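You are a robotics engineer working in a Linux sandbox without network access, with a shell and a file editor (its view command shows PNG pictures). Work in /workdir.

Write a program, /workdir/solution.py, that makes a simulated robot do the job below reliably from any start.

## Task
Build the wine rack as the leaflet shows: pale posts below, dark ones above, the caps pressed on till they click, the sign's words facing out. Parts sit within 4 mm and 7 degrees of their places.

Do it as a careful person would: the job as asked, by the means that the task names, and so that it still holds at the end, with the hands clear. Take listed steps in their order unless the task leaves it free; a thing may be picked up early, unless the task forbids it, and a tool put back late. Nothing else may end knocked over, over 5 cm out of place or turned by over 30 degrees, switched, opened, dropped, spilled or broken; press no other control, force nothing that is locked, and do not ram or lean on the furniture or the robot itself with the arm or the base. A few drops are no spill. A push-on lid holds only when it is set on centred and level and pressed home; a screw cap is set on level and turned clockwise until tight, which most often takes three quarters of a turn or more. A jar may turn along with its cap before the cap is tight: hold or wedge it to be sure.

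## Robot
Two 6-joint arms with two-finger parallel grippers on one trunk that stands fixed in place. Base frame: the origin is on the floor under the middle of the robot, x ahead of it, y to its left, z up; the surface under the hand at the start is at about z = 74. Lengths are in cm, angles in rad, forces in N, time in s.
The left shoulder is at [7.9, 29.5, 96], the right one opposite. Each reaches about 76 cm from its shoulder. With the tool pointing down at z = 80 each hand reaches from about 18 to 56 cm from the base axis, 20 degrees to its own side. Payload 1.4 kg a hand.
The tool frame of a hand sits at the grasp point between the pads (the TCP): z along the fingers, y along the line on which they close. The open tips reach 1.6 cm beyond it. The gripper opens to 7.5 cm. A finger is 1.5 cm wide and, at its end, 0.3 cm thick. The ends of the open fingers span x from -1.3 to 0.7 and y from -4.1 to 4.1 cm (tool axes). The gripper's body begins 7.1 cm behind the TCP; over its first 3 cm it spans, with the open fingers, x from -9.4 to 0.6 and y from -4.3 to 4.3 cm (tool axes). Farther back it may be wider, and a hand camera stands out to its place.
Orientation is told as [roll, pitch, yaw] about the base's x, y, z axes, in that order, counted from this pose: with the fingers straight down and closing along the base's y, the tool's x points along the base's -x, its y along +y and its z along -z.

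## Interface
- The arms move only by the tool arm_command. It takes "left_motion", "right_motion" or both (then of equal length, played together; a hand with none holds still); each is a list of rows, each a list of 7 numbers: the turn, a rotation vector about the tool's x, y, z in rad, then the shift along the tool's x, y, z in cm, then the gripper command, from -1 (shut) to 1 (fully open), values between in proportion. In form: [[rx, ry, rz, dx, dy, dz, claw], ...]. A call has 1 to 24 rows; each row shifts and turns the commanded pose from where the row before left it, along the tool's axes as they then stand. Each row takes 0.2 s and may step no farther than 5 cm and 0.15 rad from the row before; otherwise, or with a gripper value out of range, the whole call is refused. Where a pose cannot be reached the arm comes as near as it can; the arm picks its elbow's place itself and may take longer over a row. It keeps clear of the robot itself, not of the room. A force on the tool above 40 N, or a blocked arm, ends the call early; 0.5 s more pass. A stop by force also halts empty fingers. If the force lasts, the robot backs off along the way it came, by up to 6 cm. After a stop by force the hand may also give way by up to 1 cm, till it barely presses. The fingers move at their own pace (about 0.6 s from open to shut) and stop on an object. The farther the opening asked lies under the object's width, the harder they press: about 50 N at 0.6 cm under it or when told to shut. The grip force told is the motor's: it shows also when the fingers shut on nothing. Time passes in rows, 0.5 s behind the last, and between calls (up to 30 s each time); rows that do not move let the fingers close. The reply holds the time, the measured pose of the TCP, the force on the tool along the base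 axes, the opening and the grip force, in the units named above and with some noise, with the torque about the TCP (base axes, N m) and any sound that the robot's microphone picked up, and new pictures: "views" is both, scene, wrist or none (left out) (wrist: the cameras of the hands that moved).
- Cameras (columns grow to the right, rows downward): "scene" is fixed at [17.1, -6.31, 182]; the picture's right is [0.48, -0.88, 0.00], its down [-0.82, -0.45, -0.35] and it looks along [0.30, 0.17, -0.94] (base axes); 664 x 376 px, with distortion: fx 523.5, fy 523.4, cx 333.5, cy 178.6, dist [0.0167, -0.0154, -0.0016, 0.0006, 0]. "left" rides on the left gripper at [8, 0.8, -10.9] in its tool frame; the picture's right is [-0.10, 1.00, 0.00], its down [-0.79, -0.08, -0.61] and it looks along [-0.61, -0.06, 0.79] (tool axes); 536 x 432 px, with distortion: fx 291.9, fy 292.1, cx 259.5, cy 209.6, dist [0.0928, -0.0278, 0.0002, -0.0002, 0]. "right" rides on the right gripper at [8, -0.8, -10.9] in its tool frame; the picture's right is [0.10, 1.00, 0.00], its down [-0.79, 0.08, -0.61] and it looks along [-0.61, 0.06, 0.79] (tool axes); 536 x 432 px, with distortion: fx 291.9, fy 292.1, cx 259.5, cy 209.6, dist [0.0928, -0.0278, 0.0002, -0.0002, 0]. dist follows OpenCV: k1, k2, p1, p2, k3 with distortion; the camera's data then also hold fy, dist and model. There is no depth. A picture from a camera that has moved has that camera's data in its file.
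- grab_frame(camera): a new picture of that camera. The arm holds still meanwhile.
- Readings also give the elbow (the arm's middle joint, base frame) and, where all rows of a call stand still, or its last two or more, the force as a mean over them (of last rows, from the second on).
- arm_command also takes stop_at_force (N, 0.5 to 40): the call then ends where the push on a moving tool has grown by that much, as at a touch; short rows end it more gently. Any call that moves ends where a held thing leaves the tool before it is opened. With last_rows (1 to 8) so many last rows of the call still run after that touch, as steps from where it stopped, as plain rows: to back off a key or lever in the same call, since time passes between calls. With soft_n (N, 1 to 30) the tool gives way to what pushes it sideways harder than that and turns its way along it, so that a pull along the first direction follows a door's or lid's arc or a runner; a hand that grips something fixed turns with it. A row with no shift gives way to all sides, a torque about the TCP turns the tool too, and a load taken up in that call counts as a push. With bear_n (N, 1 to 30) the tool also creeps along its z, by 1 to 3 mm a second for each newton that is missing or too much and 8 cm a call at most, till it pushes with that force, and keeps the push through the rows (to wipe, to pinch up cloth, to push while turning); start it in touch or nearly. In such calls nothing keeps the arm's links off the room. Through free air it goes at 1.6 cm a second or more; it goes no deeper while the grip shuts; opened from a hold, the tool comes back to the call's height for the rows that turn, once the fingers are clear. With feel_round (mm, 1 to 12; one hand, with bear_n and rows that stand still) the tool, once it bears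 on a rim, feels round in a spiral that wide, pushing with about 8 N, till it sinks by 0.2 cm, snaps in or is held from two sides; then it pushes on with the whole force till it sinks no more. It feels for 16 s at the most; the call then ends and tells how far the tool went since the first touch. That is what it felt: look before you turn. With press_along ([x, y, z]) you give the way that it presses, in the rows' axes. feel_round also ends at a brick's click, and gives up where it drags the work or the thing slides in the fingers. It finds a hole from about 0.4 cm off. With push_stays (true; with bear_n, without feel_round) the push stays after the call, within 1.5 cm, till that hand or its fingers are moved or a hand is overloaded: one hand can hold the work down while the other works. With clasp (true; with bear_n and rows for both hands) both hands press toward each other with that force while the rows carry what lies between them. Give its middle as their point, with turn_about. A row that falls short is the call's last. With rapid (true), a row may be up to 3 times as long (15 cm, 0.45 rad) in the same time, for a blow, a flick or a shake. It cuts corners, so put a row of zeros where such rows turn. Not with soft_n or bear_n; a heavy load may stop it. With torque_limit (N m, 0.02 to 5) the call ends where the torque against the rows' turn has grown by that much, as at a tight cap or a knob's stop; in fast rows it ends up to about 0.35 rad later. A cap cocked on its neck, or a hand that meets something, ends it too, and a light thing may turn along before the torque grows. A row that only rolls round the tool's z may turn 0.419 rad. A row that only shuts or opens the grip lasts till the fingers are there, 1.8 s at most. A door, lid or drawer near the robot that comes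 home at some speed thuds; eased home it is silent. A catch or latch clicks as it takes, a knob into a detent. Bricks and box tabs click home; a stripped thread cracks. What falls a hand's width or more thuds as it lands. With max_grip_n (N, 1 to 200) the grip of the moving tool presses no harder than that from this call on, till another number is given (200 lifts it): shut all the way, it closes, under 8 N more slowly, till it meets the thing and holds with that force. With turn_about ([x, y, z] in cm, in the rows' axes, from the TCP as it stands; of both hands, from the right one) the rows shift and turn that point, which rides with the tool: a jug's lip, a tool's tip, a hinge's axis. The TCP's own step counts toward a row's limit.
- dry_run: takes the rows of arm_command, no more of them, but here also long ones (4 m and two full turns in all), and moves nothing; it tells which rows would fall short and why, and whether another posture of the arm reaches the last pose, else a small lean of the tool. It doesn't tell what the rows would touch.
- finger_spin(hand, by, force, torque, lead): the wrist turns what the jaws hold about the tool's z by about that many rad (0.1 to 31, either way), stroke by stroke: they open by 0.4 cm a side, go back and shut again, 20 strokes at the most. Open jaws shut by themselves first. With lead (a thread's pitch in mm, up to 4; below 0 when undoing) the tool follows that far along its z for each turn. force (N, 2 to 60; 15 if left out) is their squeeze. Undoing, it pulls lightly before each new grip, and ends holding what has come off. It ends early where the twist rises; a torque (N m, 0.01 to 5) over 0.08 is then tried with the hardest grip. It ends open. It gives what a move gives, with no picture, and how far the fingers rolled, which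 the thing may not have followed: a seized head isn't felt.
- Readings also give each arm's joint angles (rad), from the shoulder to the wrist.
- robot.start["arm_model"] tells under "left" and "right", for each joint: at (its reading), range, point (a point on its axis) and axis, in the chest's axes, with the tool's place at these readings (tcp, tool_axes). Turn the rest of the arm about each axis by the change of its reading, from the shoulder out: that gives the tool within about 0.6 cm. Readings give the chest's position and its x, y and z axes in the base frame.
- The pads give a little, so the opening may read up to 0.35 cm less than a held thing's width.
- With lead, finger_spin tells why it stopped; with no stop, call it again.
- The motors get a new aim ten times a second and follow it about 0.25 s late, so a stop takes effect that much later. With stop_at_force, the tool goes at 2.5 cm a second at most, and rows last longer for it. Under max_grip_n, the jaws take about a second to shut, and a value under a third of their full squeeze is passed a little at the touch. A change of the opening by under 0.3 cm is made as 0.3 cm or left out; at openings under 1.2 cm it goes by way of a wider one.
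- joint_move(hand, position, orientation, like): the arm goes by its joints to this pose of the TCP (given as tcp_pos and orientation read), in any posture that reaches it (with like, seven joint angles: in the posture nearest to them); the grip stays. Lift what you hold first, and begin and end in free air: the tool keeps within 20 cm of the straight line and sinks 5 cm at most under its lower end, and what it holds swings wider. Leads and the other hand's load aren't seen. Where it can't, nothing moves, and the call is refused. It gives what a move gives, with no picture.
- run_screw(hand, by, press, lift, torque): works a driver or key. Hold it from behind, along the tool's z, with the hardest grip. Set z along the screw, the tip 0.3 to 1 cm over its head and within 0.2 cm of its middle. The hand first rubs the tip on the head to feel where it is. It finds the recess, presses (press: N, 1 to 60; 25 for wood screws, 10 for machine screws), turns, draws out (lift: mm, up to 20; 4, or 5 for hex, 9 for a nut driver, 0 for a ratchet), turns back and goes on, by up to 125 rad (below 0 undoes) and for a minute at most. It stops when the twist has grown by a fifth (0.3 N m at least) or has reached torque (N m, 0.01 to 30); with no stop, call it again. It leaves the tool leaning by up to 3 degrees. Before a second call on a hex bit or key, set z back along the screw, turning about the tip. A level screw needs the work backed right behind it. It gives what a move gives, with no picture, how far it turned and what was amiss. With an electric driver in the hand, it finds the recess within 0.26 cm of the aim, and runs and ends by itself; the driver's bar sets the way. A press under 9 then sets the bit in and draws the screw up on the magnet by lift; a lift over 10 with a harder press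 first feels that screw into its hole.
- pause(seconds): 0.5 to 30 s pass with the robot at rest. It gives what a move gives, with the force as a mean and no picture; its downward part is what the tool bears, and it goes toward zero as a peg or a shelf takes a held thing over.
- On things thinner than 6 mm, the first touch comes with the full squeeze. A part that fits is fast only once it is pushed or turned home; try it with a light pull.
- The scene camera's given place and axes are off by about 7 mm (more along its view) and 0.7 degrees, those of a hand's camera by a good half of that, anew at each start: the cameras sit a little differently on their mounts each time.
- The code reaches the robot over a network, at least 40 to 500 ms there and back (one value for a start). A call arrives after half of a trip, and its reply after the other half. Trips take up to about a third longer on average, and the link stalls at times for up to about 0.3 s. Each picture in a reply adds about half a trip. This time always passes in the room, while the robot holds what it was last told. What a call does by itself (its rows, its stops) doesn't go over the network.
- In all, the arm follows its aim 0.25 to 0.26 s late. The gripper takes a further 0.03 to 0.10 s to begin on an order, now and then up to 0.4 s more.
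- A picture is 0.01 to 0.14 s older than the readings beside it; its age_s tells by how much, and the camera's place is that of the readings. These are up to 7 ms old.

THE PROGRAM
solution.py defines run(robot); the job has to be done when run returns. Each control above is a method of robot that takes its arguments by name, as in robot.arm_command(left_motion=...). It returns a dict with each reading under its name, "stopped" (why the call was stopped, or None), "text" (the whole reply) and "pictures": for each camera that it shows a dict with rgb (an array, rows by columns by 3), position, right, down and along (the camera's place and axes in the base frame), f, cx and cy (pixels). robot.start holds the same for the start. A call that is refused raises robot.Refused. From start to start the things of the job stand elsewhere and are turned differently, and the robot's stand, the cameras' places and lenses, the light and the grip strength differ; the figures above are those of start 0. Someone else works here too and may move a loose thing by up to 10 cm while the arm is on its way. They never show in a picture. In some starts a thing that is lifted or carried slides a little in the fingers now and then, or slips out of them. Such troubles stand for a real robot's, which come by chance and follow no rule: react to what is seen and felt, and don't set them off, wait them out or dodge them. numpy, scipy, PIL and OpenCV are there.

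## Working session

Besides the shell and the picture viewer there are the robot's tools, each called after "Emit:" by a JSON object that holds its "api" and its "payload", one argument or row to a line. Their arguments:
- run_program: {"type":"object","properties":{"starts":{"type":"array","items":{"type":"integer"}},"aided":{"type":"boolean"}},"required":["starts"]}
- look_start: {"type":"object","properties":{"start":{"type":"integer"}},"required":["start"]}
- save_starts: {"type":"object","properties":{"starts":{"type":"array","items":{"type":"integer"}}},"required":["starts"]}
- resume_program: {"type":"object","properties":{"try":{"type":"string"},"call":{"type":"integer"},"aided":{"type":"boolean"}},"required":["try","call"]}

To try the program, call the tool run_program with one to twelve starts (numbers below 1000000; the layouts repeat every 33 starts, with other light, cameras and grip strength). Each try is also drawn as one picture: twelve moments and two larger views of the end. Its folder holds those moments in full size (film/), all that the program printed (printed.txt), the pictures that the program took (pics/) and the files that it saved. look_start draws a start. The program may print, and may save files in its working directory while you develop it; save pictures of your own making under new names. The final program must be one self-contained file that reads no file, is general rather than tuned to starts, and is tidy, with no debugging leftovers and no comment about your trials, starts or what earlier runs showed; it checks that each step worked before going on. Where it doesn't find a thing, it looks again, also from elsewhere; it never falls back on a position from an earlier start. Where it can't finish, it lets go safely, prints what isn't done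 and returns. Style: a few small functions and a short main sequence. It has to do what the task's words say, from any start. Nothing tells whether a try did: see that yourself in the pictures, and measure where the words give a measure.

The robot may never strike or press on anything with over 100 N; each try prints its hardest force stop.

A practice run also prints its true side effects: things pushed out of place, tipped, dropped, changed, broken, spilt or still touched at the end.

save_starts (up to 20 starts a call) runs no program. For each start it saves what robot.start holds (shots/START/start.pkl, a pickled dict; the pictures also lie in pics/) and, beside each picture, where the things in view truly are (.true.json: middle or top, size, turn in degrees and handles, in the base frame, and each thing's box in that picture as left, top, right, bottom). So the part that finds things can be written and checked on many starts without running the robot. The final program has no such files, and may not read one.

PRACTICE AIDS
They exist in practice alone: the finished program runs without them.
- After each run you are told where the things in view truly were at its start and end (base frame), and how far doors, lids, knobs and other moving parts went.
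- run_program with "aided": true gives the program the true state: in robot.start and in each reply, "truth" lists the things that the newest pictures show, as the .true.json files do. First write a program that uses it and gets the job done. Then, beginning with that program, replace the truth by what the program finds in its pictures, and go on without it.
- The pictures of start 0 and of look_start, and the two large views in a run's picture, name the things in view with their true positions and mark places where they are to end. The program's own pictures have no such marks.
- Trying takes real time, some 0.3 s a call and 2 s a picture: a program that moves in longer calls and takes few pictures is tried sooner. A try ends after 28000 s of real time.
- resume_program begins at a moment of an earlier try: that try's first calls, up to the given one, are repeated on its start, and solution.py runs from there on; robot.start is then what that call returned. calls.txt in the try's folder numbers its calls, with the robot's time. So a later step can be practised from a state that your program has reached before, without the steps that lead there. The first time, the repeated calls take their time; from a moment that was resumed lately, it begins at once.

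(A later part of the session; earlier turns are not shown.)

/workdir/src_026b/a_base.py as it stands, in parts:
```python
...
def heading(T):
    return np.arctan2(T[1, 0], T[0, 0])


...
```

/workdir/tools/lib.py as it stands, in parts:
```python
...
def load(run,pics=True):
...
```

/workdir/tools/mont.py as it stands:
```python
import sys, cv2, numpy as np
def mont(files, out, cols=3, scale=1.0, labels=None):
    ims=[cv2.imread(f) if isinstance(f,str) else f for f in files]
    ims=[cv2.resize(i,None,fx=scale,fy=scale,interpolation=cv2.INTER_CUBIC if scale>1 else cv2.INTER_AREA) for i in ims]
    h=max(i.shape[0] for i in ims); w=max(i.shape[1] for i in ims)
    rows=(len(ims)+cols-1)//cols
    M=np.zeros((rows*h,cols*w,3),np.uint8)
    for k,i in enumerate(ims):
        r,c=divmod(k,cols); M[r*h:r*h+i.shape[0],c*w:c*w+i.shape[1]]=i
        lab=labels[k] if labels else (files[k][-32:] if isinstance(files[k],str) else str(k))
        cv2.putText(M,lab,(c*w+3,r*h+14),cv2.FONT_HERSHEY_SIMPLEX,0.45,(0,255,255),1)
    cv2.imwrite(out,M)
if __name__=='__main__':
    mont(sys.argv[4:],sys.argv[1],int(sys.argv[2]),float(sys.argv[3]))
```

```bash
cd /workdir && cat src/d_vision.py src/i_survey.py
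```

```text
# ---------------------------------------------------------------- pictures

# A colour is log(red/green), log(blue/green) and log(green), against the table's. For each surface:
# its paint, mean and spread, and how the first number goes with the third and the second with the first.
COLOURS = [(WOOD, (0.24, -0.38, -0.45), (0.04, 0.055, 0.35), (-0.08, -2.2)),
           (WOOD, (0.16, -0.28, -0.30), (0.03, 0.045, 0.30), (-0.10, -1.8)),
           (DARK, (0.31, -0.24, -1.10), (0.07, 0.045, 0.30), (-0.16, -1.2)),
           (DARK, (0.40, -0.31, -1.60), (0.10, 0.100, 0.40), (-0.20, -0.8)),
           (DARK, (0.58, -0.80, -2.20), (0.17, 0.350, 0.40), (-0.30, -0.2)),
           (BRASS, (0.28, -1.20, -0.60), (0.05, 0.250, 0.35), (-0.07, -5.0)),
           (BRASS, (0.42, -1.20, -1.20), (0.08, 0.300, 0.50), (-0.35, -0.2)),
           (BLUE, (-0.18, 0.19, -1.12), (0.04, 0.040, 0.30), (-0.05, -0.5)),
           (BLACK, (0.00, 0.00, -1.30), (0.04, 0.060, 0.35), (-0.05, -1.2)),
           (GREY, (0.00, 0.00, 0.00), (0.02, 0.025, 0.27), (-0.06, -1.3)),
           (OTHER, (0.09, -0.10, -0.10), (0.03, 0.045, 0.28), (-0.07, -1.2)),
           (OTHER, (0.06, -0.13, -0.10), (0.02, 0.025, 0.25), (-0.05, -1.0)),
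           (OTHER, (-0.19, -0.05, -0.15), (0.03, 0.040, 0.30), (0.10, 1.5))]
LOW, STEP, BINS = np.array([-0.4, -2.2, -3.0]), np.array([0.015, 0.025, 0.15]), np.array([94, 104, 27])
TRUNK_POINTS = np.vstack(slab(-12, 16, -43, 43, 60, 91, 8, 24))


def colour_table():
    """The chance of each paint for every colour."""
    cells = LOW + STEP * np.indices(BINS).reshape(3, -1).T
    table = np.zeros((7, len(cells)), np.float32)
    for paint, mean, spread, slopes in COLOURS:
        off = cells - mean
        off[:, :2] -= off[:, [2, 0]] * slopes
        table[paint] += (1 + ((off / spread) ** 2).sum(1) / 4) ** -3.5 / np.prod(spread)
    return np.vstack([table, table[DARK] + table[BLACK]]) / table.sum(0)


PAINTS = colour_table()


def log_colours(rgb):
    r, g, b = cv2.split(cv2.log(cv2.GaussianBlur(rgb.astype(np.float32), (0, 0), 0.8) + 2))
    return cv2.merge([r - g, b - g, g])


class Camera(Frame):
    """A hand's camera: its mount on the tool, its lens and its colour cast."""

    def __init__(self, arm, picture):
        axes = np.c_[picture["right"], picture["down"], picture["along"]]
        super().__init__(inv(arm.reading) @ pose(picture["position"], Rot.from_matrix(axes).as_rotvec()), arm)
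        self.size = picture["rgb"].shape[1::-1]
        self.focus, self.centre = np.array([picture["f"], picture["fy"]]), np.array([picture["cx"], picture["cy"]])
        K = np.vstack([np.c_[np.diag(self.focus), self.centre], [0, 0, 1]])
        self.lens = cv2.initUndistortRectifyMap(K, np.array(picture["dist"]), None, K, self.size, cv2.CV_32FC1)
        inside = cv2.remap(np.ones(self.size[::-1], np.uint8), *self.lens, cv2.INTER_NEAREST)
        self.outside = cv2.erode(inside, np.ones((5, 5)), borderValue=0) == 0
        self.white = None

    def balance(self, pictures):
        """Takes the table's colour as white: what is bright and has the hue of the grey gripper."""
        samples = []
        for picture in pictures:
            colours = log_colours(picture["rgb"])
            grey = colours[-60:-10, 180:350].mean((0, 1))
            colours = colours[:200:3, ::3].reshape(-1, 3)
            samples.append(colours[(norm(colours[:, :2] - grey[:2]) < 0.15) & (colours[:, 2] > grey[2] + 0.6)])
        self.white = np.median(np.vstack(samples), 0)

    def fingertip(self, pictures):
        """The pixel of the shut fingers' tip: the top of what stays dark in all pictures."""
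        green = [cv2.GaussianBlur(cv2.remap(p["rgb"][..., 1], *self.lens, cv2.INTER_LINEAR), (0, 0), 0.7)
                 for p in pictures]
        dark = cv2.connectedComponents((np.max(green, 0) < 0.7 * np.exp(self.white[2])).astype(np.uint8))[1]
        fingers = dark[:, 200:320] == dark[380, 260]
        top = fingers.any(1).argmax()
        return np.array([200 + np.flatnonzero(fingers[top + 2]).mean(), top - 0.5])

    def project(self, T, points):
        """Pixels and depths of points, for the camera standing at T."""
        local = apply(inv(T), points)
        return local[..., :2] / np.maximum(local[..., 2:], 0.1) * self.focus + self.centre, local[..., 2]


def sample(image, pixels):
    pixels = np.clip(pixels, -1e4, 1e4).astype(np.float32)
    return cv2.remap(image, pixels, None, cv2.INTER_LINEAR, borderMode=cv2.BORDER_REPLICATE)


class View:
    """One picture without its distortion, with the chance of each paint and what the arms hide."""

    def __init__(self, owner, reply, other):
        camera, picture = owner.camera, reply["pictures"][owner.side]
        self.camera, self.reply, self.T = camera, reply, camera.world()
        self.rgb = cv2.remap(picture["rgb"].astype(np.float32), *camera.lens, cv2.INTER_CUBIC,
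                             borderMode=cv2.BORDER_REPLICATE).clip(0, 255)
        cell = np.clip((log_colours(self.rgb) - camera.white - LOW) / STEP + 0.5, 0, BINS - 1).astype(int)
        self.paint = PAINTS.take(cell @ [BINS[1] * BINS[2], BINS[2], 1], 1)
        self.blind = camera.outside.astype(np.uint8)
        for arm in (owner, other):
            for piece in gripper_pieces(arm.gap):
                pixels, depth = camera.project(self.T, apply(arm.world(), piece))
                if depth.min() > 1:
                    cv2.fillConvexPoly(self.blind, cv2.convexHull(pixels.astype(np.int32)), 1)
        for point, radius in zip(*other.spheres(other.q, limbs_only=True)):
            pixel, depth = camera.project(self.T, point)
            if depth > radius + 1:
                cv2.circle(self.blind, pixel.astype(int).tolist(), int(1.2 * radius * camera.focus[0] / depth), 1, -1)
        self.blind = self.taken = cv2.dilate(self.blind, np.ones((7, 7)))
        self.expected = np.full(self.blind.shape, GREY, np.uint8)

    def unexplained(self, paint):
        """For each pixel: 1 where it shows this paint and no known part does, -1 where it is bare of it."""
        known = cv2.dilate((self.expected == paint).astype(np.uint8), np.ones((5, 5))) | self.blind
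        pixels, depth = self.camera.project(self.T, TRUNK_POINTS)
        if paint == BLACK and (depth > 2).any():
            cv2.fillConvexPoly(known, cv2.convexHull(pixels[depth > 2].astype(np.int32)), 1)
        return self.paint[paint] * (known == 0) - (1 - self.paint[paint]) * (self.taken == 0)

    def outline(self, parts):
        """Points on the parts' outlines that should show as a change of colour."""
        T, size, pieces = self.camera.world(), np.array(self.camera.size), []
        for n, part in enumerate(parts):
            shape, W = part.shape, part.world()
            pixels, depth = self.camera.project(T, apply(W, shape.points))
            low, high = (f.reduceat(np.c_[pixels, depth], shape.ends[:-1]) for f in (np.minimum, np.maximum))
            away = apply(W, shape.middles) - T[:3, 3]
            shown = (low[:, 2] > 2) & (high[:, :2] > 0).all(1) & (low[:, :2] < size).all(1) & ~part.covered()
            shown &= (shape.facing == 0) | (unit(away) @ W[:3, 2] * shape.facing < -0.3)
            for i in np.flatnonzero(shown):
                span = slice(shape.ends[i], shape.ends[i + 1])
                hull = cv2.convexHull(pixels[span].astype(np.float32), returnPoints=False)[:, 0]
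                pieces.append((norm(away[i] * [1, 1, 1.3]) + shape.behind[i], n, shape.paints[i],
                               np.c_[pixels[span], shape.points[span]][np.r_[hull, hull[0]]]))
        if not pieces:
            return None
        distances, owners, paints, rings = zip(*sorted(pieces, key=lambda piece: -piece[0]))
        drawn = np.full(size[::-1], -1, np.int32)
        for i, ring in enumerate(rings):
            cv2.fillConvexPoly(drawn, np.round(ring[:-1, :2] * 16).astype(np.int32), i, 8, 4)
        self.taken = self.blind | (drawn >= np.sum(np.array(distances) > BACKDROP))
        first, along = np.vstack([r[:-1] for r in rings]), np.vstack([np.diff(r, axis=0) for r in rings])
        length = np.clip(norm(along[:, :2]), 1e-6, 400)
        reached = np.cumsum(length)
        marks = np.arange(1, reached[-1], 4.0)
        edge = np.searchsorted(reached, marks)
        points = first[edge, 2:] + along[edge, 2:] * (1 - (reached[edge] - marks) / length[edge])[:, None]
        normals = unit(along[edge, :2])[:, ::-1] * [1, -1]
        piece = np.repeat(np.arange(len(rings)), [len(r) - 1 for r in rings])[edge]
        owner, paints = np.array(owners)[piece], np.array(paints + (GREY,))
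        self.expected, worlds = paints.astype(np.uint8)[drawn], np.array([part.world() for part in parts])
        pixels = self.camera.project(T, apply(worlds[owner], points[:, None])[:, 0])[0]

        def at(image, offset):
            x, y = np.clip(np.round(pixels + offset * normals), 0, size - 1).astype(int).T
            return image[y, x]
        paint, beyond = paints[piece], paints[at(drawn, 2)]
        keep = (at(drawn, -1.5) == piece) & (at(drawn, 2) < piece) & (at(self.blind, 0) == 0)
        keep &= (beyond != paint) & (paints[at(drawn, 3.5)] != paint)
        return Edges(self, parts, owner[keep], points[keep], normals[keep], paint[keep], beyond[keep])


class Edges:
    """Outline points of one view, and where along its normal each one is seen."""

    def __init__(self, view, parts, owner, points, normals, paint, beyond):
        self.view, self.parts, self.owner, self.points = view, parts, owner, points
        self.normals, self.paint, self.beyond = normals, paint, beyond
        self.seen, self.good, self.reach = None, None, None

    def place(self):
        """The points' pixels, and how far these move along the normals with a motion of the part."""
        camera = self.view.camera
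        T, worlds = camera.world(), np.array([part.world() for part in self.parts])
        X = apply(worlds[self.owner], self.points[:, None])[:, 0]
        pixels, depth = camera.project(T, X)
        push = np.c_[self.normals * camera.focus, -(self.normals * (pixels - camera.centre)).sum(1)]
        push = push / depth[:, None] @ T[:3, :3].T
        return pixels, np.c_[push, np.cross(X, push)]

    def search(self, reach):
        """Finds the step from each point's paint to another, within so many pixels."""
        view, pixels, rows = self.view, self.place()[0], np.arange(len(reach))

        def line(offsets):
            return pixels[:, None] + self.normals[:, None] * offsets[..., None]
        offsets = np.arange(-int(reach.max()) - 3, int(reach.max()) + 4.0)
        chance = np.zeros((len(rows), len(offsets)))
        for paint in np.unique(self.paint):
            chance[self.paint == paint] = sample(view.paint[paint], line(offsets)[self.paint == paint])
        hidden = sample(view.blind, line(offsets))
        mean = ndimage.uniform_filter1d(chance, 3)
        step, offsets = (mean[:, 1:-5] - mean[:, 5:-1]) * (hidden[:, 3:-3] == 0), offsets[3:-3]
        share = np.abs(offsets) / reach[:, None]
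        best = (step * np.exp(-0.5 * share ** 2) * (share <= 1)).argmax(1)
        fine = np.arange(-3, 3.1, 0.5)
        across = line(offsets[best, None] + fine)
        colours = sum(sample(view.rgb, across + self.normals[:, None, ::-1] * [s, -s]) for s in (-1, 0, 1)) / 3
        change = colours[:, -2:].mean(1) - colours[:, :2].mean(1)
        slope = np.einsum("nkc,nc->nk", colours[:, 2:] - colours[:, :-2], unit(change)).clip(0)
        slope = (slope - 0.4 * slope.max(1, keepdims=True)).clip(0) + 1e-6
        self.seen = line((offsets[best] + slope @ fine[1:-1] / slope.sum(1))[:, None])[:, 0]
        self.good, self.reach = (step[rows, best] > 0.3) & (share[rows, best] <= 1) & (norm(change) > 12), reach

    def misses(self):
        pixels, slopes = self.place()
        return ((pixels - self.seen) * self.normals).sum(1), slopes
# ---------------------------------------------------------------- taking stock

KIT = {"mat": 1, "rail": 6, "pale post": 4, "dark post": 4, "cap": 4, "stand": 1, "sign": 1}
# Where the left and the right hand look from: x, y, z, yaw and lean in degrees.
TOUR = [((34, 20, 98, -15, 5), (27, -28, 98, 10, -10)), ((38, 16, 98, -60, 15), (40, -32, 98, 0, 20)),
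        ((29, 32, 99, -30, -8), (44, -28, 98, 50, 5)), ((30, 46, 98, 0, -5), (28, -6, 98, 15, -8)),
        ((40, 46, 98, 0, 20), (38, -2, 98, 60, 15)), ((42, 38, 98, 75, 10), (40, -14, 98, -45, 10))]


def is_seen(matched, kind, needed=0.33):
    """Whether so much of an outline is enough; a sign is dark and has its words near its edge."""
    return matched > needed * (0.7 if kind == "sign" else 1)


def is_gone(tally, part):
    """Whether a part's place was well in view, and it was not there."""
    return tally.get(part, (0, 0))[0] > 50 and share(tally, part) < 0.2


def fit_each(rig, views):
    """Fits earlier pictures one by one, each with the arms as they then stood."""
    now, tally = rig.reply, {}
    for view in views:
        rig.take(view.reply)
        for part, counts in rig.scene.fit([view]).items():
            tally[part] = tally.get(part, 0) + counts
    rig.take(now)
    return tally


def set_down(rig, part, T, doubt):
    """Enters a part as standing loose at this pose."""
    part.parent, part.T, part.fallen = None, T, False
    rig.scene.doubt(part, doubt * RESTING)
    if part not in rig.scene.parts:
        rig.scene.parts.append(part)


def mislay(rig, part):
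    """Enters a part as lost, with the place where it last was."""
    part.parent, part.T = None, part.world()
    rig.arranged &= part is not rig.base
    rig.scene.parts.remove(part)
    rig.missing.append(part)


def ground(rig, T):
    """The pose set level on the table, or on the mat or the sign's stand if it is over it."""
    under = [{"mat": MAT, "stand": 0.4}[part.kind] for part in rig.scene.parts
             if part.kind in ("mat", "stand") and footprint(T[:2, 3], part.T, LOOKS[part.kind][2:]) > 0]
    return flat(*T[:2, 3], TABLE + sum(under), heading(T))


def fit_base(rig, views):
    """Fits the pictures in which the base matches best first, so that a doubtful one cannot mislead the estimate."""
    waiting = list(views)
    for needed in (0.85, 0.75, 0.6):
        for view in list(waiting):
            before = rig.scene.snapshot()
            expected, hits = fit_each(rig, [view]).get(rig.base, (0, 0))
            if hits > needed * (expected + 10):
                waiting.remove(view)
            else:
                rig.scene.restore(before)
    return share(fit_each(rig, views), rig.base)


def find_base(rig, views):
    """Finds the base, which way round it lies, and by it the first estimate of the arms' errors."""
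    scene, T = rig.scene, next(candidates(views, "base", [], (0, -99, 99)))[1]
    set_down(rig, rig.base, T, 2.0)
    before, trials = scene.snapshot(), []
    for turn in (0, np.pi):
        scene.restore(before)
        rig.base.T = T @ flat(0, 0, 0, turn)
        trials.append((fit_base(rig, views), scene.snapshot()))
    best, state = max(trials, key=lambda trial: trial[0])
    log("base", [round(t[0], 2) for t in trials])  # dev
    scene.restore(state)
    scene.cov *= 4
    fit_each(rig, views)
    return best > 0.5


def places(rig, views, kind, refused):
    """Poses at which a part of this kind may stand, the likeliest first."""
    if kind == "sign":
        for stand in (part for part in rig.scene.parts if part.kind == "stand" and not refused):
            yield stand.T @ shift(z=0.4)
    taken = [part for part in rig.scene.parts if part.kind not in ("mat", "stand") and part.parent is None]
    for score, T in candidates(views, kind, taken + refused, rig.edges):
        if score < 0.22:
            return
        yield T if kind == "mat" else ground(rig, T)


def find_missing(rig, views):
    """Looks in these pictures for the parts whose places are not known: first for all at once, then one by one."""
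    refused = {kind: [] for kind in KIT}
    for attempt in range(7):
        tried = []
        for kind in KIT:
            wanted = [part for part in rig.missing if part.kind == kind][:1 if attempt else None]
            for part, T in zip(wanted, places(rig, views, kind, refused[kind])):
                set_down(rig, part, T, 0.5)
                rig.scene.loosen(part, [1.5 * (kind == "rail"), 0, 0, 0, 0, 0])
                tried.append(part)
        tally = fit_each(rig, views) if tried else {}
        log("found", [(p.kind, p.T[:2, 3].round(0).tolist(), round(share(tally, p), 2)) for p in tried])  # dev
        for part in tried:
            if is_seen(share(tally, part), part.kind, 0.4):
                rig.missing.remove(part)
            else:
                rig.scene.parts.remove(part)
                refused[part.kind] += [Part(part.kind, part.T)] if attempt else []


def tour(rig):
    """Pictures of the whole table; after trouble they are taken from other places."""
    replies = []
    rig.set_fingers(0.0, *rig.arms)
    for stop in TOUR:
        for arm, (x, y, z, yaw, lean) in zip(rig.arms, stop + bool(rig.troubles) * rig.chance.uniform(0, 4, (2, 5))):
            rig.move(arm, arm.solve(pointing((x, y, z), *np.radians([yaw, lean])))[0])
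        replies.append(rig.shoot(*rig.arms))
    return replies


def take_stock(rig, replies):
    views = []
    for arm in rig.arms:
        pictures = [reply["pictures"][arm.side] for reply in replies]
        arm.camera.balance(pictures)
        rig.scene.measure_mount(arm.camera, arm.camera.fingertip(pictures))
    for reply in replies:
        rig.take(reply)
        views += rig.views(reply)
    if not find_base(rig, views):
        raise Trouble("the base is not to be seen")
    rig.edges = table_edges(views)
    rig.fixed = room(rig.edges)
    rig.missing = [Part(kind, np.eye(4)) for kind, count in KIT.items() for _ in range(count)]
    find_missing(rig, views)
    return views
```

```bash
cd /workdir && cat > tools/t28.py <<'E'
# crops of the sign in all early views, with the facing and scores
import sys; sys.path.insert(0,'/workdir/tools')
from lib import *
run=sys.argv[1]
est={}
with open(f'/workdir/runs/{run}/est.pkl','rb') as f:
    while True:
        try: e=pickle.load(f); est[e[0]]=e
        except EOFError: break
n=min(est); print(sorted(est)[:5]); 
for k,T,st,t in est[n][1]:
    if k=='sign': print(T[:3,3],np.degrees(heading(T)))
E
python3 tools/t28.py 029_start45; python3 tools/t28.py 029_start38;  python3 tools/t28.py 029_start41; cat tools/lib.py; sed -n 1,115p src/b_parts.py
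```

```text
[21, 23, 27, 30, 40]
[ 26.59 -29.6   74.4 ] 70.44149788695358
[21, 23, 25, 27, 29]
[ 28.58 -28.83  74.39] 90.56021319890226
[21, 23, 25, 27, 30]
[ 30.95 -24.34  74.4 ] 83.14689356472019
import glob,pickle,sys,os,time,json
for _f in sorted(glob.glob('/workdir/src/*.py')): exec(compile(open(_f).read(),_f,'exec'))
def log(*a): print(*a)
sys.path.insert(0,'/workdir/tools')
from mont import mont
np.set_printoptions(precision=2,suppress=True,linewidth=170)
def load(run,pics=True):
    d=f'/workdir/runs/{run}'; L=[]
    with open(d+'/log.pkl','rb') as f:
        while True:
            try: n,name,kw,r=pickle.load(f)
            except EOFError: break
            r['pictures']={c:{**p,'rgb':cv2.imread(d+'/'+p['file'])[...,::-1].copy()} for c,p in r['pics'].items()} if pics else {}
            r.update(n=n,call=name,kw=kw); L.append(r)
    return L
def start(s): return pickle.load(open(f'/workdir/shots/{s}/start.pkl','rb'))
def draw(v,z=1,gain=1.3):
    im=cv2.resize(np.clip(v.rgb[...,::-1]*gain,0,255).astype(np.uint8),None,fx=z,fy=z,interpolation=cv2.INTER_CUBIC)
    e=getattr(v,'edges',None)
    if e is not None:
        px=e.place()[0]; m=e.misses()[0]
        for q,d,g in zip(px,m,e.good): cv2.circle(im,tuple(np.round((q+.5)*z-.5).astype(int).tolist()),1,(255,0,0) if not g else (0,255,0) if abs(d)<1 else (0,0,255),-1)
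    return im
KIND={'rack base':'base','scalloped rail':'rail','pale post':'pale post','dark post':'dark post','slate sign':'sign','brass cap':'cap'}
def truths(L):
    T={}
    for d in L:
        for t in d.get('truth') or []:
            if t['name'] in KIND: T[(t['name'],tuple(np.round(t['centre'][:2])))]=(KIND[t['name']],flat(*t['centre'][:2],t['foot_top_z'][0],np.radians(t['yaw'])))
    return list(T.values())
# ---------------------------------------------------------------- the kit

TABLE = 74.0
WOOD, DARK, BRASS, BLUE, BLACK, GREY, OTHER, HOLE = range(8)
BOARD, RIM, RAIL, POST, CAP, MAT = 1.8, 2.8, 2.8, 7.4, 2.3, 0.8  # heights
DOWEL = 4.2  # a dowel's free length
ROWS, SPAN, SLOT = (-4.65, 7.35), 14.0, -8.55  # the dowels and the sign's slot on the base
BACKDROP = 200  # flat things are drawn behind all that stands on them
LANDS = (-4.2, 4.2)  # where a rail has its full height between the scallops


def slab(x0, x1, y0, y1, z0, z1, nx=1, ny=1):
    xs, ys = np.linspace(x0, x1, nx + 1), np.linspace(y0, y1, ny + 1)
    return [np.array(list(itertools.product(xs[i:i + 2], ys[j:j + 2], (z0, z1))))
            for i in range(nx) for j in range(ny)]


def lathe(profile, x=0.0, y=0.0):
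    a = np.arange(20) * np.pi / 10
    return [np.vstack([np.c_[x + r * np.cos(a), y + r * np.sin(a), 0 * a + z] for r, z in profile])]


def painted(pieces, paint, behind=0.0):
    """Convex pieces with their colour, and how much farther back than they lie they are drawn."""
    return [(points, paint, behind) for points in pieces]


def dowel(x, y, z):
    top = z + DOWEL
    return painted(lathe([(0.4, z), (0.4, z + RAIL)], x, y)
                   + lathe([(0.4, z + RAIL), (0.4, top - 0.3), (0.25, top)], x, y), WOOD)


def base_pieces():
    pieces = painted(slab(-16, 16, -9.85, 9.85, 0, BOARD, 6, 4), DARK, BACKDROP)
    for x, y in itertools.product((-SPAN, SPAN), ROWS):
        pieces += dowel(x, y, BOARD)
    for s in (-1, 1):
        pieces += painted(slab(-3.95, 3.95, SLOT + 0.4 * s, SLOT + 0.75 * s, RIM, RIM, 3)
                          + slab(3.6 * s, 3.95 * s, SLOT - 0.4, SLOT + 0.4, RIM, RIM), BRASS)
    return pieces


def rail_pieces():
    u, radius = np.linspace(-2.97, 2.97, 7), 3.98
    xs = np.r_[-15.6, -12.4, u - 8.4, u, u + 8.4, 12.4, 15.6]
    hs = np.r_[RAIL, RAIL, np.tile(RAIL - 1.33 + radius - np.sqrt(radius ** 2 - u ** 2), 3), RAIL, RAIL]
    body = [np.array([(xs[k], y, z) for k in (i, i + 1) for y in (-1.1, 1.1) for z in (0, hs[k])])
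            for i in range(len(xs) - 1)]
    return painted(body, WOOD) + painted(lathe([(0.46, RAIL)], -SPAN) + lathe([(0.46, RAIL)], SPAN), HOLE, -0.3)


def post_pieces(paint):
    body = sum((lathe([(1.1, POST * i / 3), (1.1, POST * (i + 1) / 3)]) for i in range(3)), [])
    return painted(body, paint) + dowel(0, 0, POST)


class Shape:
    def __init__(self, pieces):
        points, paints, behind = zip(*pieces)
        self.points, self.paints, self.behind = np.vstack(points), np.array(paints), np.array(behind)
        self.ends = np.cumsum([0] + [len(p) for p in points])
        self.middles = np.array([p.mean(0) for p in points])
        self.middle = (self.points.min(0) + self.points.max(0)) / 2
        self.facing = np.array([(np.ptp(p[:, 2]) == 0) * (1 if p[0, 2] else -1) for p in points])  # of flat pieces: up or down


SHAPES = {kind: Shape(pieces) for kind, pieces in {
    "base": base_pieces(),
    "rail": rail_pieces(),
    "pale post": post_pieces(WOOD),
    "dark post": post_pieces(DARK),
    "cap": painted(lathe([(1.1, 0)] + [(1.1 * np.cos(a), 1.75 + 0.55 * np.sin(a)) for a in (0, 0.5, 1, 1.5)]), BRASS)
    + painted(lathe([(0.44, 0)]), HOLE, -0.5),
    "sign": painted(slab(-3.5, 3.5, -0.3, 0.3, 0, 1.05, 3) + slab(-3.5, 3.5, -0.3, 0.3, 1.05, 4.2, 3), BLACK),
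    "stand": painted(slab(-4.5, 4.5, -2.05, 2.05, 0, 0.4, 2), WOOD, BACKDROP)
    + painted(slab(-3.75, 3.75, -0.9, -0.5, 0.4, 1.45, 3) + slab(-3.75, 3.75, 0.5, 0.9, 0.4, 1.45, 3), WOOD),
    "mat": painted(slab(-10.4, 10.4, -9, 9, 0, MAT, 4, 3), BLUE, BACKDROP),
}.items()}


class Frame:
    """A pose that is being estimated, given in the frame of its parent (none: the robot's base)."""

    def __init__(self, T, parent=None):
        self.T, self.parent = T, parent

    def world(self):
        return self.T if self.parent is None else self.parent.world() @ self.T

    def slopes(self):
        return adjoint(self.world())

    def state(self):
        return self.T

    def restore(self, T, step):
        self.T = T @ pose(step[:3], step[3:])


class Part(Frame):
    def __init__(self, kind, T):
        super().__init__(T)
        self.kind, self.shape = kind, SHAPES[kind]
        self.under, self.fallen = [], False  # the parts that are set on it; whether it lies otherwise than it stands
        self.pushed_from = []

    def covered(self):
        """Which of its pieces lie inside or right under the parts that are set on it."""
        hidden = np.zeros(len(self.shape.paints), bool)
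        for other in self.under:
            x, y, z = apply(inv(other.world()) @ self.world(), self.shape.middles).T
            low, high = other.shape.points.min(0), other.shape.points.max(0)
            hidden |= (low[0] < x) & (x < high[0]) & (np.abs(y) < 0.5) & (-0.2 < z) & (z < min(high[2], RAIL) - 0.2)
        return hidden
```

```bash
cd /workdir && python3 tools/crops.py 029_start45 26.6 -29.6 77 5 0 24 12 && cp view/a.png view/s45.png && python3 tools/crops.py 029_start38 28.6 -28.8 77 5 0 24 12 && cp view/a.png view/s38.png && python3 tools/crops.py 029_start41 30.95 -24.3 77 5 0 24 12 && cp view/a.png view/s41.png && python3 -c "
import cv2,numpy as np
ims=[cv2.imread(f'view/s{s}.png') for s in (45,38,41)]
w=max(i.shape[1] for i in ims)
cv2.imwrite('view/a.png',np.vstack([np.pad(i,((0,0),(0,w-i.shape[1]),(0,0))) for i in ims]))"
```

```text
5
6
8
```

View /workdir/view/a.png

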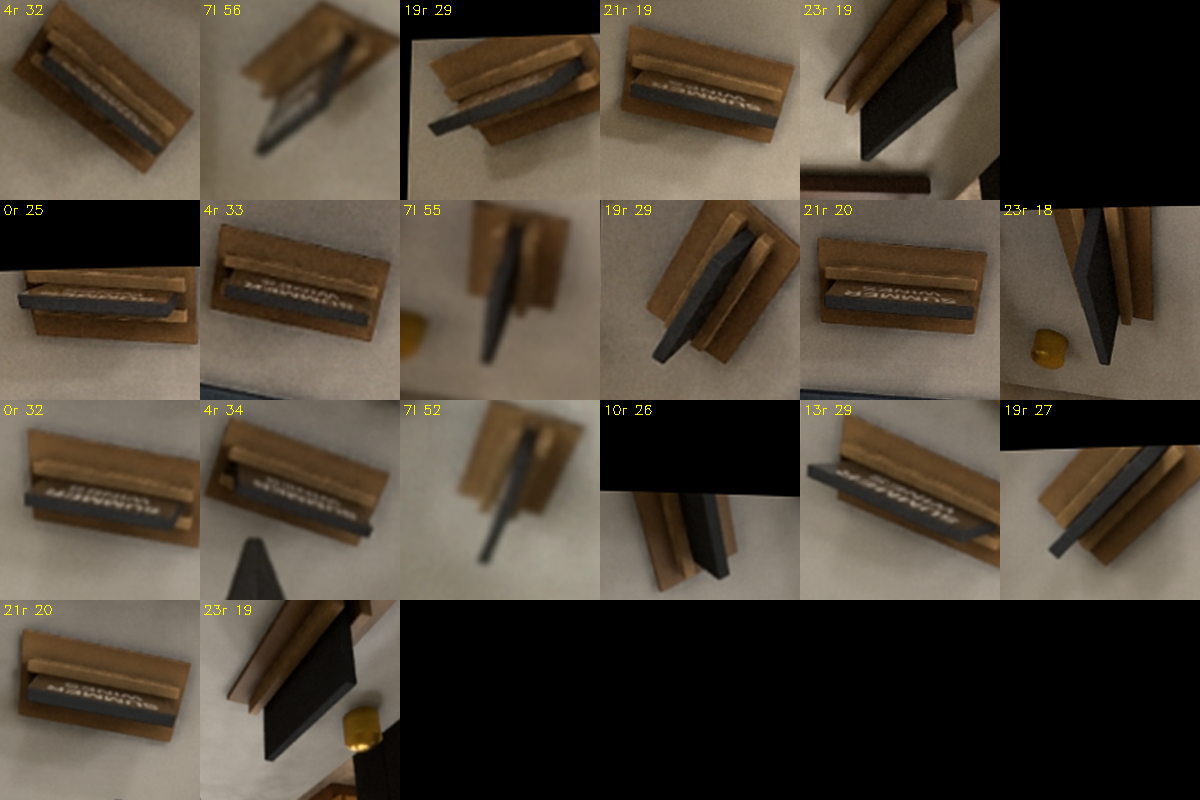

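```bash
cd /workdir && cat src/h_rig.py src/j_plan.py; ls runs | tr '\n' ' '
```

```text
# ---------------------------------------------------------------- moving and looking


class Rig:
    """The robot with all that is known of it and of the table."""

    def __init__(self, robot):
        self.robot, self.reply, self.sounds, self.seen = robot, robot.start, "", []
        self.arms = [Arm(side, robot.start) for side in ("left", "right")]
        self.base, self.steps, self.posts, self.stuck = Part("base", np.eye(4)), [], {}, []
        self.troubles, self.chance = 0, np.random.default_rng(0)
        self.forget()

    def forget(self):
        """Begins with nothing known of the table and of the arms' errors."""
        self.scene, self.edges, self.missing, self.arranged = Scene(), None, [], False
        self.fixed = [block((15, 200), (-200, 200), (0, TABLE + 15))]
        for arm in self.arms:
            arm.errors = np.zeros(len(ARM_DOUBT))
            self.scene.doubt(arm, ARM_DOUBT)
            self.scene.doubt(arm.camera, [0.3] * 3 + [0.006] * 3)

    def whim(self, shape):
        """Costs by chance that grow with each trouble, so that a step is not tried the same way again."""
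        return self.chance.random(shape) * max(0, self.troubles - 1)

    def other(self, arm):
        return self.arms[arm is self.arms[0]]

    def unknown(self):
        """The room in which the lost parts most likely are."""
        return [rod(11, (0, TABLE + part.shape.points[:, 2].max()), *part.T[:2, 3]) for part in self.missing if part.T[0, 3]]

    def space(self, arm):
        """All that is in an arm's way now."""
        other = self.other(arm)
        parts = [part for part in self.scene.parts if part is not arm.load]
        return Space(arm, TRUNK + self.fixed + self.unknown(), parts, other.coarse(other.q))

    def workspace(self, arm, without=None, parts=None):
        """What is in an arm's way while it works on a part, the other arm being parked."""
        other = self.other(arm)
        parts = [part for part in parts or self.scene.parts if part not in (arm.load, without)]
        return Space(arm, TRUNK + self.fixed[:2], parts, other.coarse(other.parked)[::2])

    def take(self, reply):
        self.reply = reply
        for arm in self.arms:
            before = arm.q
            arm.read(reply)
            if np.abs(arm.q - before).max() > 5e-4:
                self.scene.drift(arm, norm(arm.q - before))

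    def play(self, paths, rest=1, **options):
        """Leads arms through lists of joint angles, and lets them rest for some rows."""
        plans = {arm: arm.rows(path) for arm, path in paths.items()}
        count = max(len(rows) for rows, _ in plans.values()) + rest
        motions = {arm.side + "_motion": (rows + [[0.0] * 6 + rows[-1][6:]] * count)[:count]
                   for arm, (rows, _) in plans.items()}
        for first in range(0, count, 24):
            try:
                reply = self.robot.arm_command(**{hand: rows[first:first + 24] for hand, rows in motions.items()}, **options)
            except self.robot.Refused as refusal:
                self.halt(refusal)
            self.take(reply)
            self.sounds += " ".join(line for line in reply["text"].splitlines() if line.startswith("heard"))
            if reply["stopped"]:
                self.halt(reply["stopped"])
            if "out of reach" in reply["text"]:
                miss = max(norm(arm.chain(path[-1])[0][:3, 3] - arm.reading[:3, 3]) for arm, path in paths.items())
                for arm in paths:
                    arm.guard += 0.7 * (miss > 1.5 and "robot's body" in reply["text"])
                return self.halt("a pose was out of reach" if miss > 1.5 else None)
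        for arm, path in paths.items():
            arm.aim = path[-1]
        return reply

    def halt(self, trouble):
        """A motion has ended early: the arms go on from where they are."""
        for arm in self.arms:
            arm.aim, arm.astray = arm.q, True
        if trouble:
            raise Trouble(trouble)

    def align(self, arm):
        """Commands an arm's aim outright, for rows only tell steps from a command that a stop has changed."""
        T, arm.astray = arm.chain(arm.aim)[0] @ DOWN, False
        angles = Rot.from_matrix(T[:3, :3]).as_euler("xyz")
        try:
            self.take(self.robot.joint_move(hand=arm.side, position=T[:3, 3].tolist(), orientation=angles.tolist(),
                                            like=np.insert(arm.aim, 2, 0).tolist()))
            log("aligned", arm.side, np.degrees(arm.q - arm.aim))  # dev
        except self.robot.Refused as refusal:
            raise Trouble(refusal)

    def move(self, arm, q, opening=None):
        """Goes to these joint angles around all that is in the way; the fingers open first or close last."""
        arm.opening = max(arm.opening, opening or 0.0)
        way = self.space(arm).route(q)
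        log("move", arm.side, len(way), arm.true_chain(q)[0][:3, 3])  # dev
        self.play({arm: arm.led([stop for stop in way for _ in range(2)])})
        miss = twist(inv(arm.world()) @ arm.true_chain(q)[0])
        if norm(miss[:3]) > 3 or norm(miss[3:]) > 0.12:
            self.halt(f"the {arm.side} arm did not get where it was sent")
        if arm.astray:
            self.align(arm)
        if opening is not None and opening < arm.opening:
            self.set_fingers(opening, arm)

    def follow(self, arm, path, learn=0.0):
        """Goes through joint angles close by; in free air it can learn how far the joints trail."""
        self.play({arm: arm.led(path)})
        arm.bias = np.clip(arm.bias + learn * (path[-1] - arm.q), -0.03, 0.03)
        log("   ", arm.side[0], len(path), "miss", arm.world()[:3, 3] - arm.true_chain(path[-1])[0][:3, 3], np.degrees(arm.q - path[-1]), arm.sense.astype(int), np.degrees(arm.bias) if learn else arm.force)  # dev

    def glide(self, arm, *poses, pace=1.2, learn=0.0):
        """Takes the tool straight from pose to pose."""
        path = []
        for start, end in zip((arm.world(), *poses), poses):
            step = twist(inv(start) @ end)
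            count = int(max(norm(step[:3]) / pace, norm(step[3:]) / 0.06)) + 1
            path += [start @ pose(*np.split(step * (i + 1) / count, 2)) for i in range(count)]
        self.follow(arm, arm.reach(path), learn)

    def hover(self, arm, T, points, within):
        """Comes down to a pose till these points of its load are in place, all joints sliding as they will below it."""
        for learn in (1.0, 0.7, 0.5, 0.5):
            back, q = arm.reach([shift(z=0.5) @ T, T])
            back -= 0.6 * FRICTION * np.sign(q - back + 3e-4 * arm.sense)
            self.follow(arm, [back, back, (back + q) / 2, q], learn)
            if norm((apply(arm.world() @ inv(T), points) - points) * [1, 1, 0.2]).max() < within:
                break

    def press(self, arm, force):
        """Pushes straight down for a moment."""
        lead = arm.yielding(arm.q, [0, 0, -force])
        self.play({arm: [arm.aim + part * lead for part in (0.4, 0.7, 1, 1, 1, 1, 0.6, 0.3, 0)]})

    def withdraw(self, arm, up=0.0, back=0.0):
        """Takes the tool up and back along its fingers, as far as it reaches with ease."""
        steps = [shift(z=t * up) @ arm.world() @ shift(z=-t * back) for t in np.linspace(0, 1, int(max(up, back) / 1.3) + 2)[1:]]
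        q, reached = arm.solve(np.array(steps), arm.q)
        path = list(q[np.logical_and.accumulate(reached & np.isfinite(arm.strain(q)))])
        if path:
            self.follow(arm, path)

    def lift_clear(self, arm):
        """Raises a load till it touches nothing."""
        for _ in range(4):
            space = self.workspace(arm)
            if space.gaps(*space.body(arm.q)).min() < 0.2:
                self.withdraw(arm, up=2)

    def relax(self, *arms):
        """Takes the strain out of the joints."""
        self.play({arm: [arm.q + arm.bias] for arm in arms}, rest=0)

    def set_fingers(self, opening, *arms):
        for arm in arms:
            arm.opening = opening
        self.play({arm: [arm.aim] for arm in arms}, rest=1)

    def shoot(self, *arms):
        """A reply with the pictures of these hands."""
        return self.play({arm: [arm.aim] for arm in arms}, rest=0, views="wrist")

    def views(self, reply):
        return [View(arm, reply, self.other(arm)) for arm in self.arms if arm.side in reply["pictures"]]

    def look(self, *arms, at=None):
        """Takes pictures and fits the estimate to them, with an eye on one part."""
        self.seen = self.views(self.shoot(*arms))
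        tally = self.scene.refit(self.seen, at)
        log("refit", self.scene.trials) if len(self.scene.trials) > 1 and np.argmax(self.scene.trials) else None  # dev
        (expected, hits), place = rack_counts(tally), self.base.T[:3, 3]
        if expected > 150 and hits < 0.55 * expected and self.base not in self.missing:
            tally = self.scene.seek(self.seen, self.base, tally)
        snap(self, tally)  # dev
        if norm(self.base.T[:3, 3] - place) > 1.2:
            self.arranged = False
            raise Trouble("the rack has been moved")
        return tally
# ---------------------------------------------------------------- choosing grasps and viewpoints

BACK = 4.5  # from how far back the fingers come in
DEPTH = {"rail": DOWEL, "sign": RIM - BOARD, "pale post": DOWEL - RAIL, "dark post": DOWEL - RAIL, "cap": DOWEL - RAIL}
ROLLS = (0, 8, -8, 16, -16, 24, -24, 32, -32)  # by so many degrees a rail turns itself square in the closing fingers


def grasp(x, height, depth, lean, yaw=0.0, roll=0.0):
    """The tool's pose on a part, the pads meeting it so far beyond the TCP."""
    return pose((x, 0, height), (roll, 0, 0)) @ pointing((0, 0, 0), yaw, np.radians(lean)) @ shift(z=-depth)


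class Handling:
    """A way to hold a kind of part: its width there, the grasps with their costs, and the part's symmetry."""

    def __init__(self, width, grasps, symmetry, rolls=(0,), sink=0.0):
        self.width, self.opening, self.room, self.sink = width, width + 1.6, 0.1, sink
        self.grasps, self.costs = (np.array(column) for column in zip(*grasps))
        self.turns = np.array([flat(0, 0, 0, 2 * np.pi * i / symmetry) for i in range(symmetry)])
        self.ways = np.array([turn @ pose((0, 0, 1.4), (a, 0, 0)) @ shift(z=-1.4) for turn in self.turns for a in np.radians(rolls)])
        self.lifts = np.array([shift(z=1.6 * abs(np.sin(a))) for a in np.radians(rolls)] * symmetry)
        self.way_costs = np.tile(np.abs(rolls) / 6, symmetry)

    def tight(self):
        """The same for a narrow place: the fingers barely open, and may brush what is beside them."""
        other = copy.copy(self)
        other.opening, other.room = self.width + 0.7, -0.25
        return other


POSTS = Handling(2.2, [(grasp(0, 5.6, 0, lean), abs(lean - 30) / 40) for lean in (-25, 15, 30, 40, 50, 58)], 18)
DOWELS = Handling(0.8, [(grasp(0, BOARD + 2.1, 0, lean), abs(lean - 20) / 40) for lean in (0, 20, 35, 48)], 18)
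HANDLING = {
    "pale post": POSTS, "dark post": POSTS,
    "cap": Handling(2.2, [(grasp(0, 1.45, 0.8, lean), abs(lean) / 40) for lean in (-22, 0, 15, 28, 38, 45)]
                    + [(grasp(0, 1.95, 0.9, lean), 2.5) for lean in (48, 53)], 18),
    "rail": Handling(2.2, [(grasp(x, 2.0, 0.3, lean), (x != LANDS[0]) + abs(lean - 15) / 40)
                           for x in (0, *LANDS) for lean in (0, 15, 28, 40)], 2, ROLLS),
    "sign": Handling(0.6, [(grasp(x, 3.1, 0.3, lean, yaw), abs(x) / 4 + abs(lean - 15) / 40)
                           for x in (-1.6, 0, 1.6) for lean in (-15, 0, 15, 28, 38) for yaw in (0, np.pi)], 1)}


def across(places, rolls, leans=(-15, 0, 15, 28, 40), depth=0.9):
    """Grasps across a long part at some places (x, height), from the sides that these rolls turn up."""
    return [(grasp(x, height, depth, lean, 0, roll), abs(x) / 8 + abs(lean - 10) / 40)
            for x, height in places for roll in rolls for lean in leans]


def abreast(*heights):
    """Grasps on a post that lies."""
    return [(grasp(0, height, 0.9, side * lean), abs(lean - 90) / 60)
            for height in heights for side in (-1, 1) for lean in (48, 60, 75, 90, 105, 120, 132)]


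SIDES, LYING_POSTS = (QUARTER, -QUARTER), [Handling(2.2, abreast(1.5, 3, 5.6), 18), Handling(0.8, abreast(10.4), 18)]
RIGHTING = Handling(2.2, [(grasp(0, 1.1, 0.9, lean), abs(lean - 4) / 12 - 4) for lean in (-63, -55, -47, 55, 62, 70)], 18)
FALLEN = {  # more ways to hold parts that have fallen over
    "pale post": LYING_POSTS, "dark post": LYING_POSTS,
    "cap": [Handling(2.2, [(grasp(0, 1.1, 0.9, lean), 16 + abs(lean) / 40) for lean in range(-165, 180, 15)], 18), RIGHTING],
    "rail": [Handling(2.2, across([(x, 1.4) for x in (-8.4, 0, 8.4, *LANDS)], [np.pi]), 2, ROLLS[:5]),
             Handling(2.8, across([(x, 1.4) for x in LANDS], SIDES), 2, ROLLS[:5]),
             Handling(1.5, across([(x, 0.75) for x in (-8.4, 0, 8.4)], SIDES), 2, ROLLS[:5])],
    "sign": [Handling(4.2, across([(x, 2.1) for x in (-2.2, 2.2)], SIDES, (-25, -12, 0, 15, 25), 1.6), 2, sink=0.5)]}


def stances(space, poses, grasps, opening, rise, room=0.1):
    """For each grasp and each pose of a part: what it costs to come in, hold it and raise it, and the joint angles."""
    arm, T = space.arm, poses @ grasps[:, None]
    q, reached = arm.solve(T)
    costs, held = np.full(reached.shape, np.inf), q[reached]
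    if reached.any():
        T = T[reached]
        near, fits = arm.solve(np.array([T, shift(z=rise) @ T, T @ shift(z=-BACK)]), held)
        gaps = space.gaps(*arm.spheres(near, opening))
        fits &= gaps.min(-1) > room
        costs[reached] = np.where(fits, arm.strain(near) + 2 * np.exp(-gaps.clip(0) / 0.8).sum(-1), np.inf).max(0)
    return costs, q


def as_held(rig, arm, poses, rise):
    """For some poses of a hand's load, what it costs to put it there with the grasp that it has, and the joint angles."""
    costs, q = stances(rig.workspace(arm), poses, inv(arm.load.T)[None], arm.gap + 1.6, rise)
    return costs[0], q[0]


class Grips:
    """For each arm and grasp, the best way to hold a part at one place."""

    def __init__(self, rig, part, T, picking, among=None, handling=None):
        self.handling = handling = handling or HANDLING[part.kind]
        self.ways = inv(T) @ handling.lifts @ T @ handling.ways if picking else handling.turns
        found = [stances(rig.workspace(arm, part, among), T @ self.ways, handling.grasps, handling.opening,
                         3.5 if picking else DEPTH[part.kind] + 1.2, handling.room) for arm in rig.arms]
        costs, self.angles = (np.array(column) for column in zip(*found))
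        costs = costs + (handling.way_costs if picking else 0) + handling.costs[:, None] / 2 + rig.whim(costs.shape)
        self.cost, self.best = costs.min(-1), costs.argmin(-1)

    def of(self, choice):
        """The turn of the part's frame and the joint angles for one arm and grasp."""
        return self.ways[self.best[choice]], self.angles[choice][self.best[choice]]


def meeting(rig, giver, part, held, width, wanted):
    """Where the other hand can take over a part that is held so: both arms' joint angles, its turn and the grasp."""
    taker, handling, rng = rig.other(giver), HANDLING[part.kind], np.random.default_rng(rig.troubles)
    g, t = np.indices((len(handling.grasps), len(handling.turns))).reshape(2, -1)
    holds, ours, theirs = held @ handling.turns[t] @ handling.grasps[g], hand_spheres(width + 1.6), hand_spheres(handling.opening)
    apart = np.min([(norm(apply(shift(z=away) @ holds @ shift(z=-back), theirs[:, :3])[:, :, None] - ours[:, :3])
                     - theirs[:, 3:] - ours[:, 3]).min((1, 2)) for away, back in ((0, 0), (0, 2), (0, BACK), (3, 0))], 0)
    extra = wanted[g] + np.where(apart > 0.4, 5 * np.exp(-apart), np.inf)
    side = np.sign(giver.pivots[0, 1])
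    draws = rng.uniform([22, -26, 84, -1.9, -0.3, -2], [48, 26, 114, 0.6, 1.8, 2], (5000, 6))
    T = np.array([pointing(p, side * yaw, lean) @ flat(0, 0, 0, spin) for *p, yaw, lean, spin in draws])
    q, reached = giver.solve(T)
    T, q = T[reached & (giver.strain(q) < 2)], q[reached & (giver.strain(q) < 2)]
    options = T[:, None] @ holds
    outward = unit(T[:, None, :3, 3] - taker.pivots[0] - (0, 0, 25))
    awkward = options[..., 2, 0] / 2 - (options[..., :3, 2] * outward).sum(-1) + extra / 6 + rng.normal(0, 0.25, options.shape[:2])
    i, j = np.arange(len(T)).repeat(3), np.argsort(awkward, 1)[:, :3].ravel()
    near, reached = taker.solve(np.array([options[i, j], options[i, j] @ shift(z=-BACK)]))
    costs = np.where(reached, taker.strain(near), np.inf).max(0) + giver.strain(q[i]) + extra[j] + (T[i, 2, 3] - 84) / 15
    kept = np.argsort(costs)[:min(600, np.isfinite(costs).sum())]
    if not len(kept):
        return None
    space, load = Space(None, TRUNK + rig.fixed, [other for other in rig.scene.parts if other is not part]), filling(part.kind)
    (a, a_radii), (b, b_radii) = giver.spheres(q[i[kept]]), taker.spheres(near[:, kept])
    room = np.min([space.gaps(a, a_radii).min(-1), space.gaps(b, b_radii).min((0, -1)),
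                   space.gaps(apply(T[i[kept]] @ held, load[:, :3]), load[:, 3]).min(-1)], 0)
    limbs = (a_radii[:, None] > 3.9) | (b_radii > 3.9)
    between = np.array([(norm(x[:, None] - y) - a_radii[:, None] - b_radii)[limbs].min() for x, y in zip(a, b[0])])
    costs = np.where((room > 2.5) & (between > 5), costs[kept] + 4 * np.exp(-room / 4) + 8 * np.exp(-between / 4), np.inf)
    best = kept[costs.argmin()]
    log("meeting", giver.side, len(T), len(kept), costs.min(), T[i[best], :3, 3], "apart", apart[j[best]], "grasp", g[j[best]])  # dev
    return (q[i[best]], near[0, best], handling.turns[t[j[best]]], handling.grasps[g[j[best]]]) if costs.min() < np.inf else None


def free_spots(rig, part, reserved=(), margin=2.5):
    """Poses on the table at which a part would stand well clear of all else."""
    front, right, left = rig.edges
    yaws = np.radians({"rail": [90, 75, 105, 60, 120, 0], "sign": range(0, 360, 45)}.get(part.kind, [0]))
    spots = np.array([flat(x, y, TABLE, yaw) for x in np.arange(front + 3.5, 56, 1.4 * margin) for y in np.arange(-45, 56, 4) for yaw in yaws])
    spheres = filling(part.kind)
    points = apply(spots, spheres[:, :3])
    others = [other for other in rig.scene.parts if other is not part] + list(reserved)
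    clear = Space(None, rig.fixed[1:], others).gaps(points, spheres[:, 3]).min(-1) > margin
    clear &= Space(None, [], [rig.base, *reserved]).gaps(points, spheres[:, 3]).min(-1) > margin + 3 * (part.kind != "rail")
    inside = (points[..., 0] > front + 3) & (points[..., 1] > right + 5) & (points[..., 1] < left - 3)
    return list(spots[clear & inside.all(1)])


def thinned(spots, toward, count):
    """The spots nearest to a place that are not right beside each other."""
    kept = []
    for spot in sorted(spots, key=lambda T: norm(T[:2, 3] - toward)):
        if len(kept) < count and all(norm(spot[:2, 3] - T[:2, 3]) + 8 * abs(wrap(heading(spot) - heading(T))) > 5 for T in kept):
            kept.append(spot)
    return kept


def viewpoint(rig, arm, points, square_to=None, unlike=()):
    """The cost and the joint angles of a view on these points: steep and unlike some others, or square to a direction."""
    other, middle = rig.other(arm), points.mean(0)
    options = np.array(list(itertools.product(np.radians(np.arange(-150, 151, 15)), np.radians([12, 25, 37, 50, 65, 78]),
                                              (22, 29, 36, 44, 53), (-0.4, 0, 0.4))))
    T = np.array([flat(*middle, yaw) @ pose(turn=(0, up, 0)) @ shift(-far) @ pose(turn=(0, -up, 0)) @
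                  pointing((0, 0, 0), aside, 1.27 - up) @ shift(*-arm.camera.T[:3, 3]) for yaw, up, far, aside in options])
    q, reached = arm.solve(T)
    reached &= np.isfinite(arm.strain(q))
    if not reached.any():
        return np.inf, arm.parked
    q, options, eyes = q[reached], options[reached], T[reached] @ arm.camera.T
    spheres, load = arm.spheres(q, 0.0), [other.load] if other.load else []
    clear = Space(arm, TRUNK, []).gaps(*spheres).min(-1) > 1.5
    clear &= Space(arm, rig.fixed + rig.unknown(), rig.scene.parts).gaps(*spheres).min(-1) > 3.5
    room = Space(arm, [], load, other.coarse(other.q)).gaps(*spheres).min(-1)
    x, y = np.moveaxis(arm.camera.project(eyes, points)[0] - arm.camera.centre, -1, 0)
    shown = (np.abs(x) < 235) & (y > -185) & (y < np.clip(np.abs(x) - 90, -50, 100))
    rays = eyes[:, None, :3, 3] - points
    rays = points[:, None] + rays[:, :, None] * np.linspace(4.5 / norm(rays), 0.9, 16, axis=-1)[..., None]
    sight = Space(arm, [], rig.scene.parts, other.coarse(other.q))
    shown &= sight.gaps(rays).min(-1) > 0.3
    costs = 6 * (~shown).mean(1) + np.abs(x.mean(1)) / 200 + options[:, 2] / 12 + arm.strain(q) + 0.4 * norm(q - arm.q)
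    costs += 1.5 * np.maximum(0, 8 - room) + rig.whim(len(q)) / 2
    if square_to is None:
        costs += 2.5 * np.maximum(0, 0.9 - options[:, 1])
    else:
        costs += 2.5 * np.abs(np.cos(options[:, 0] - square_to)) + 2 * np.abs(options[:, 1] - 0.65)
    for T in unlike:
        costs += 5 * np.exp(-norm(unit(eyes[:, :3, 3] - middle) - unit(T[:3, 3] - middle)) / 0.5)
    costs[~clear | (room < 3)] = np.inf
    log("viewpoint", arm.side, costs.min(), np.degrees(options[costs.argmin(), :2]), options[costs.argmin(), 2], shown[costs.argmin()].mean())  # dev
    return costs.min(), q[costs.argmin()] if costs.min() < np.inf else arm.parked
003_start0 004_start0 005_start0 006_start0 006_start1 007_start1 008_start0 008_start12 008_start13 008_start15 008_start2 008_start23 008_start29 008_start3 008_start30 008_start32 008_start4 008_start7 009_start0 010_start0 011_start10 011_start25 011_start32 011_start4 012_start10 013_start10 013_start4 014_start10 014_start25 014_start32 014_start4 015_start10 015_start25 015_start32 015_start4 016_start10 016_start25 016_start32 016_start4 017_start0 017_start10 017_start25 017_start3 018_start1 018_start11 018_start14 018_start16 018_start17 018_start18 018_start5 018_start6 018_start8 018_start9 019_start19 019_start20 019_start21 019_start22 019_start24 019_start26 019_start27 019_start28 019_start31 020_start0 020_start1 020_start10 020_start19 020_start3 020_start4 020_start6 020_start9 021_start0 022_start0 023_start0 024_start0 025_start0 025_start19 025_start4 025_start6 026_start17 026_start20 026_start28 026_start31 027_start34 027_start46 027_start50 027_start57 028_start35 028_start38 028_start40 028_start49 029_start38 029_start41 029_start44 029_start45 029_start47 029_start48 029_start49 029_start51 
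```

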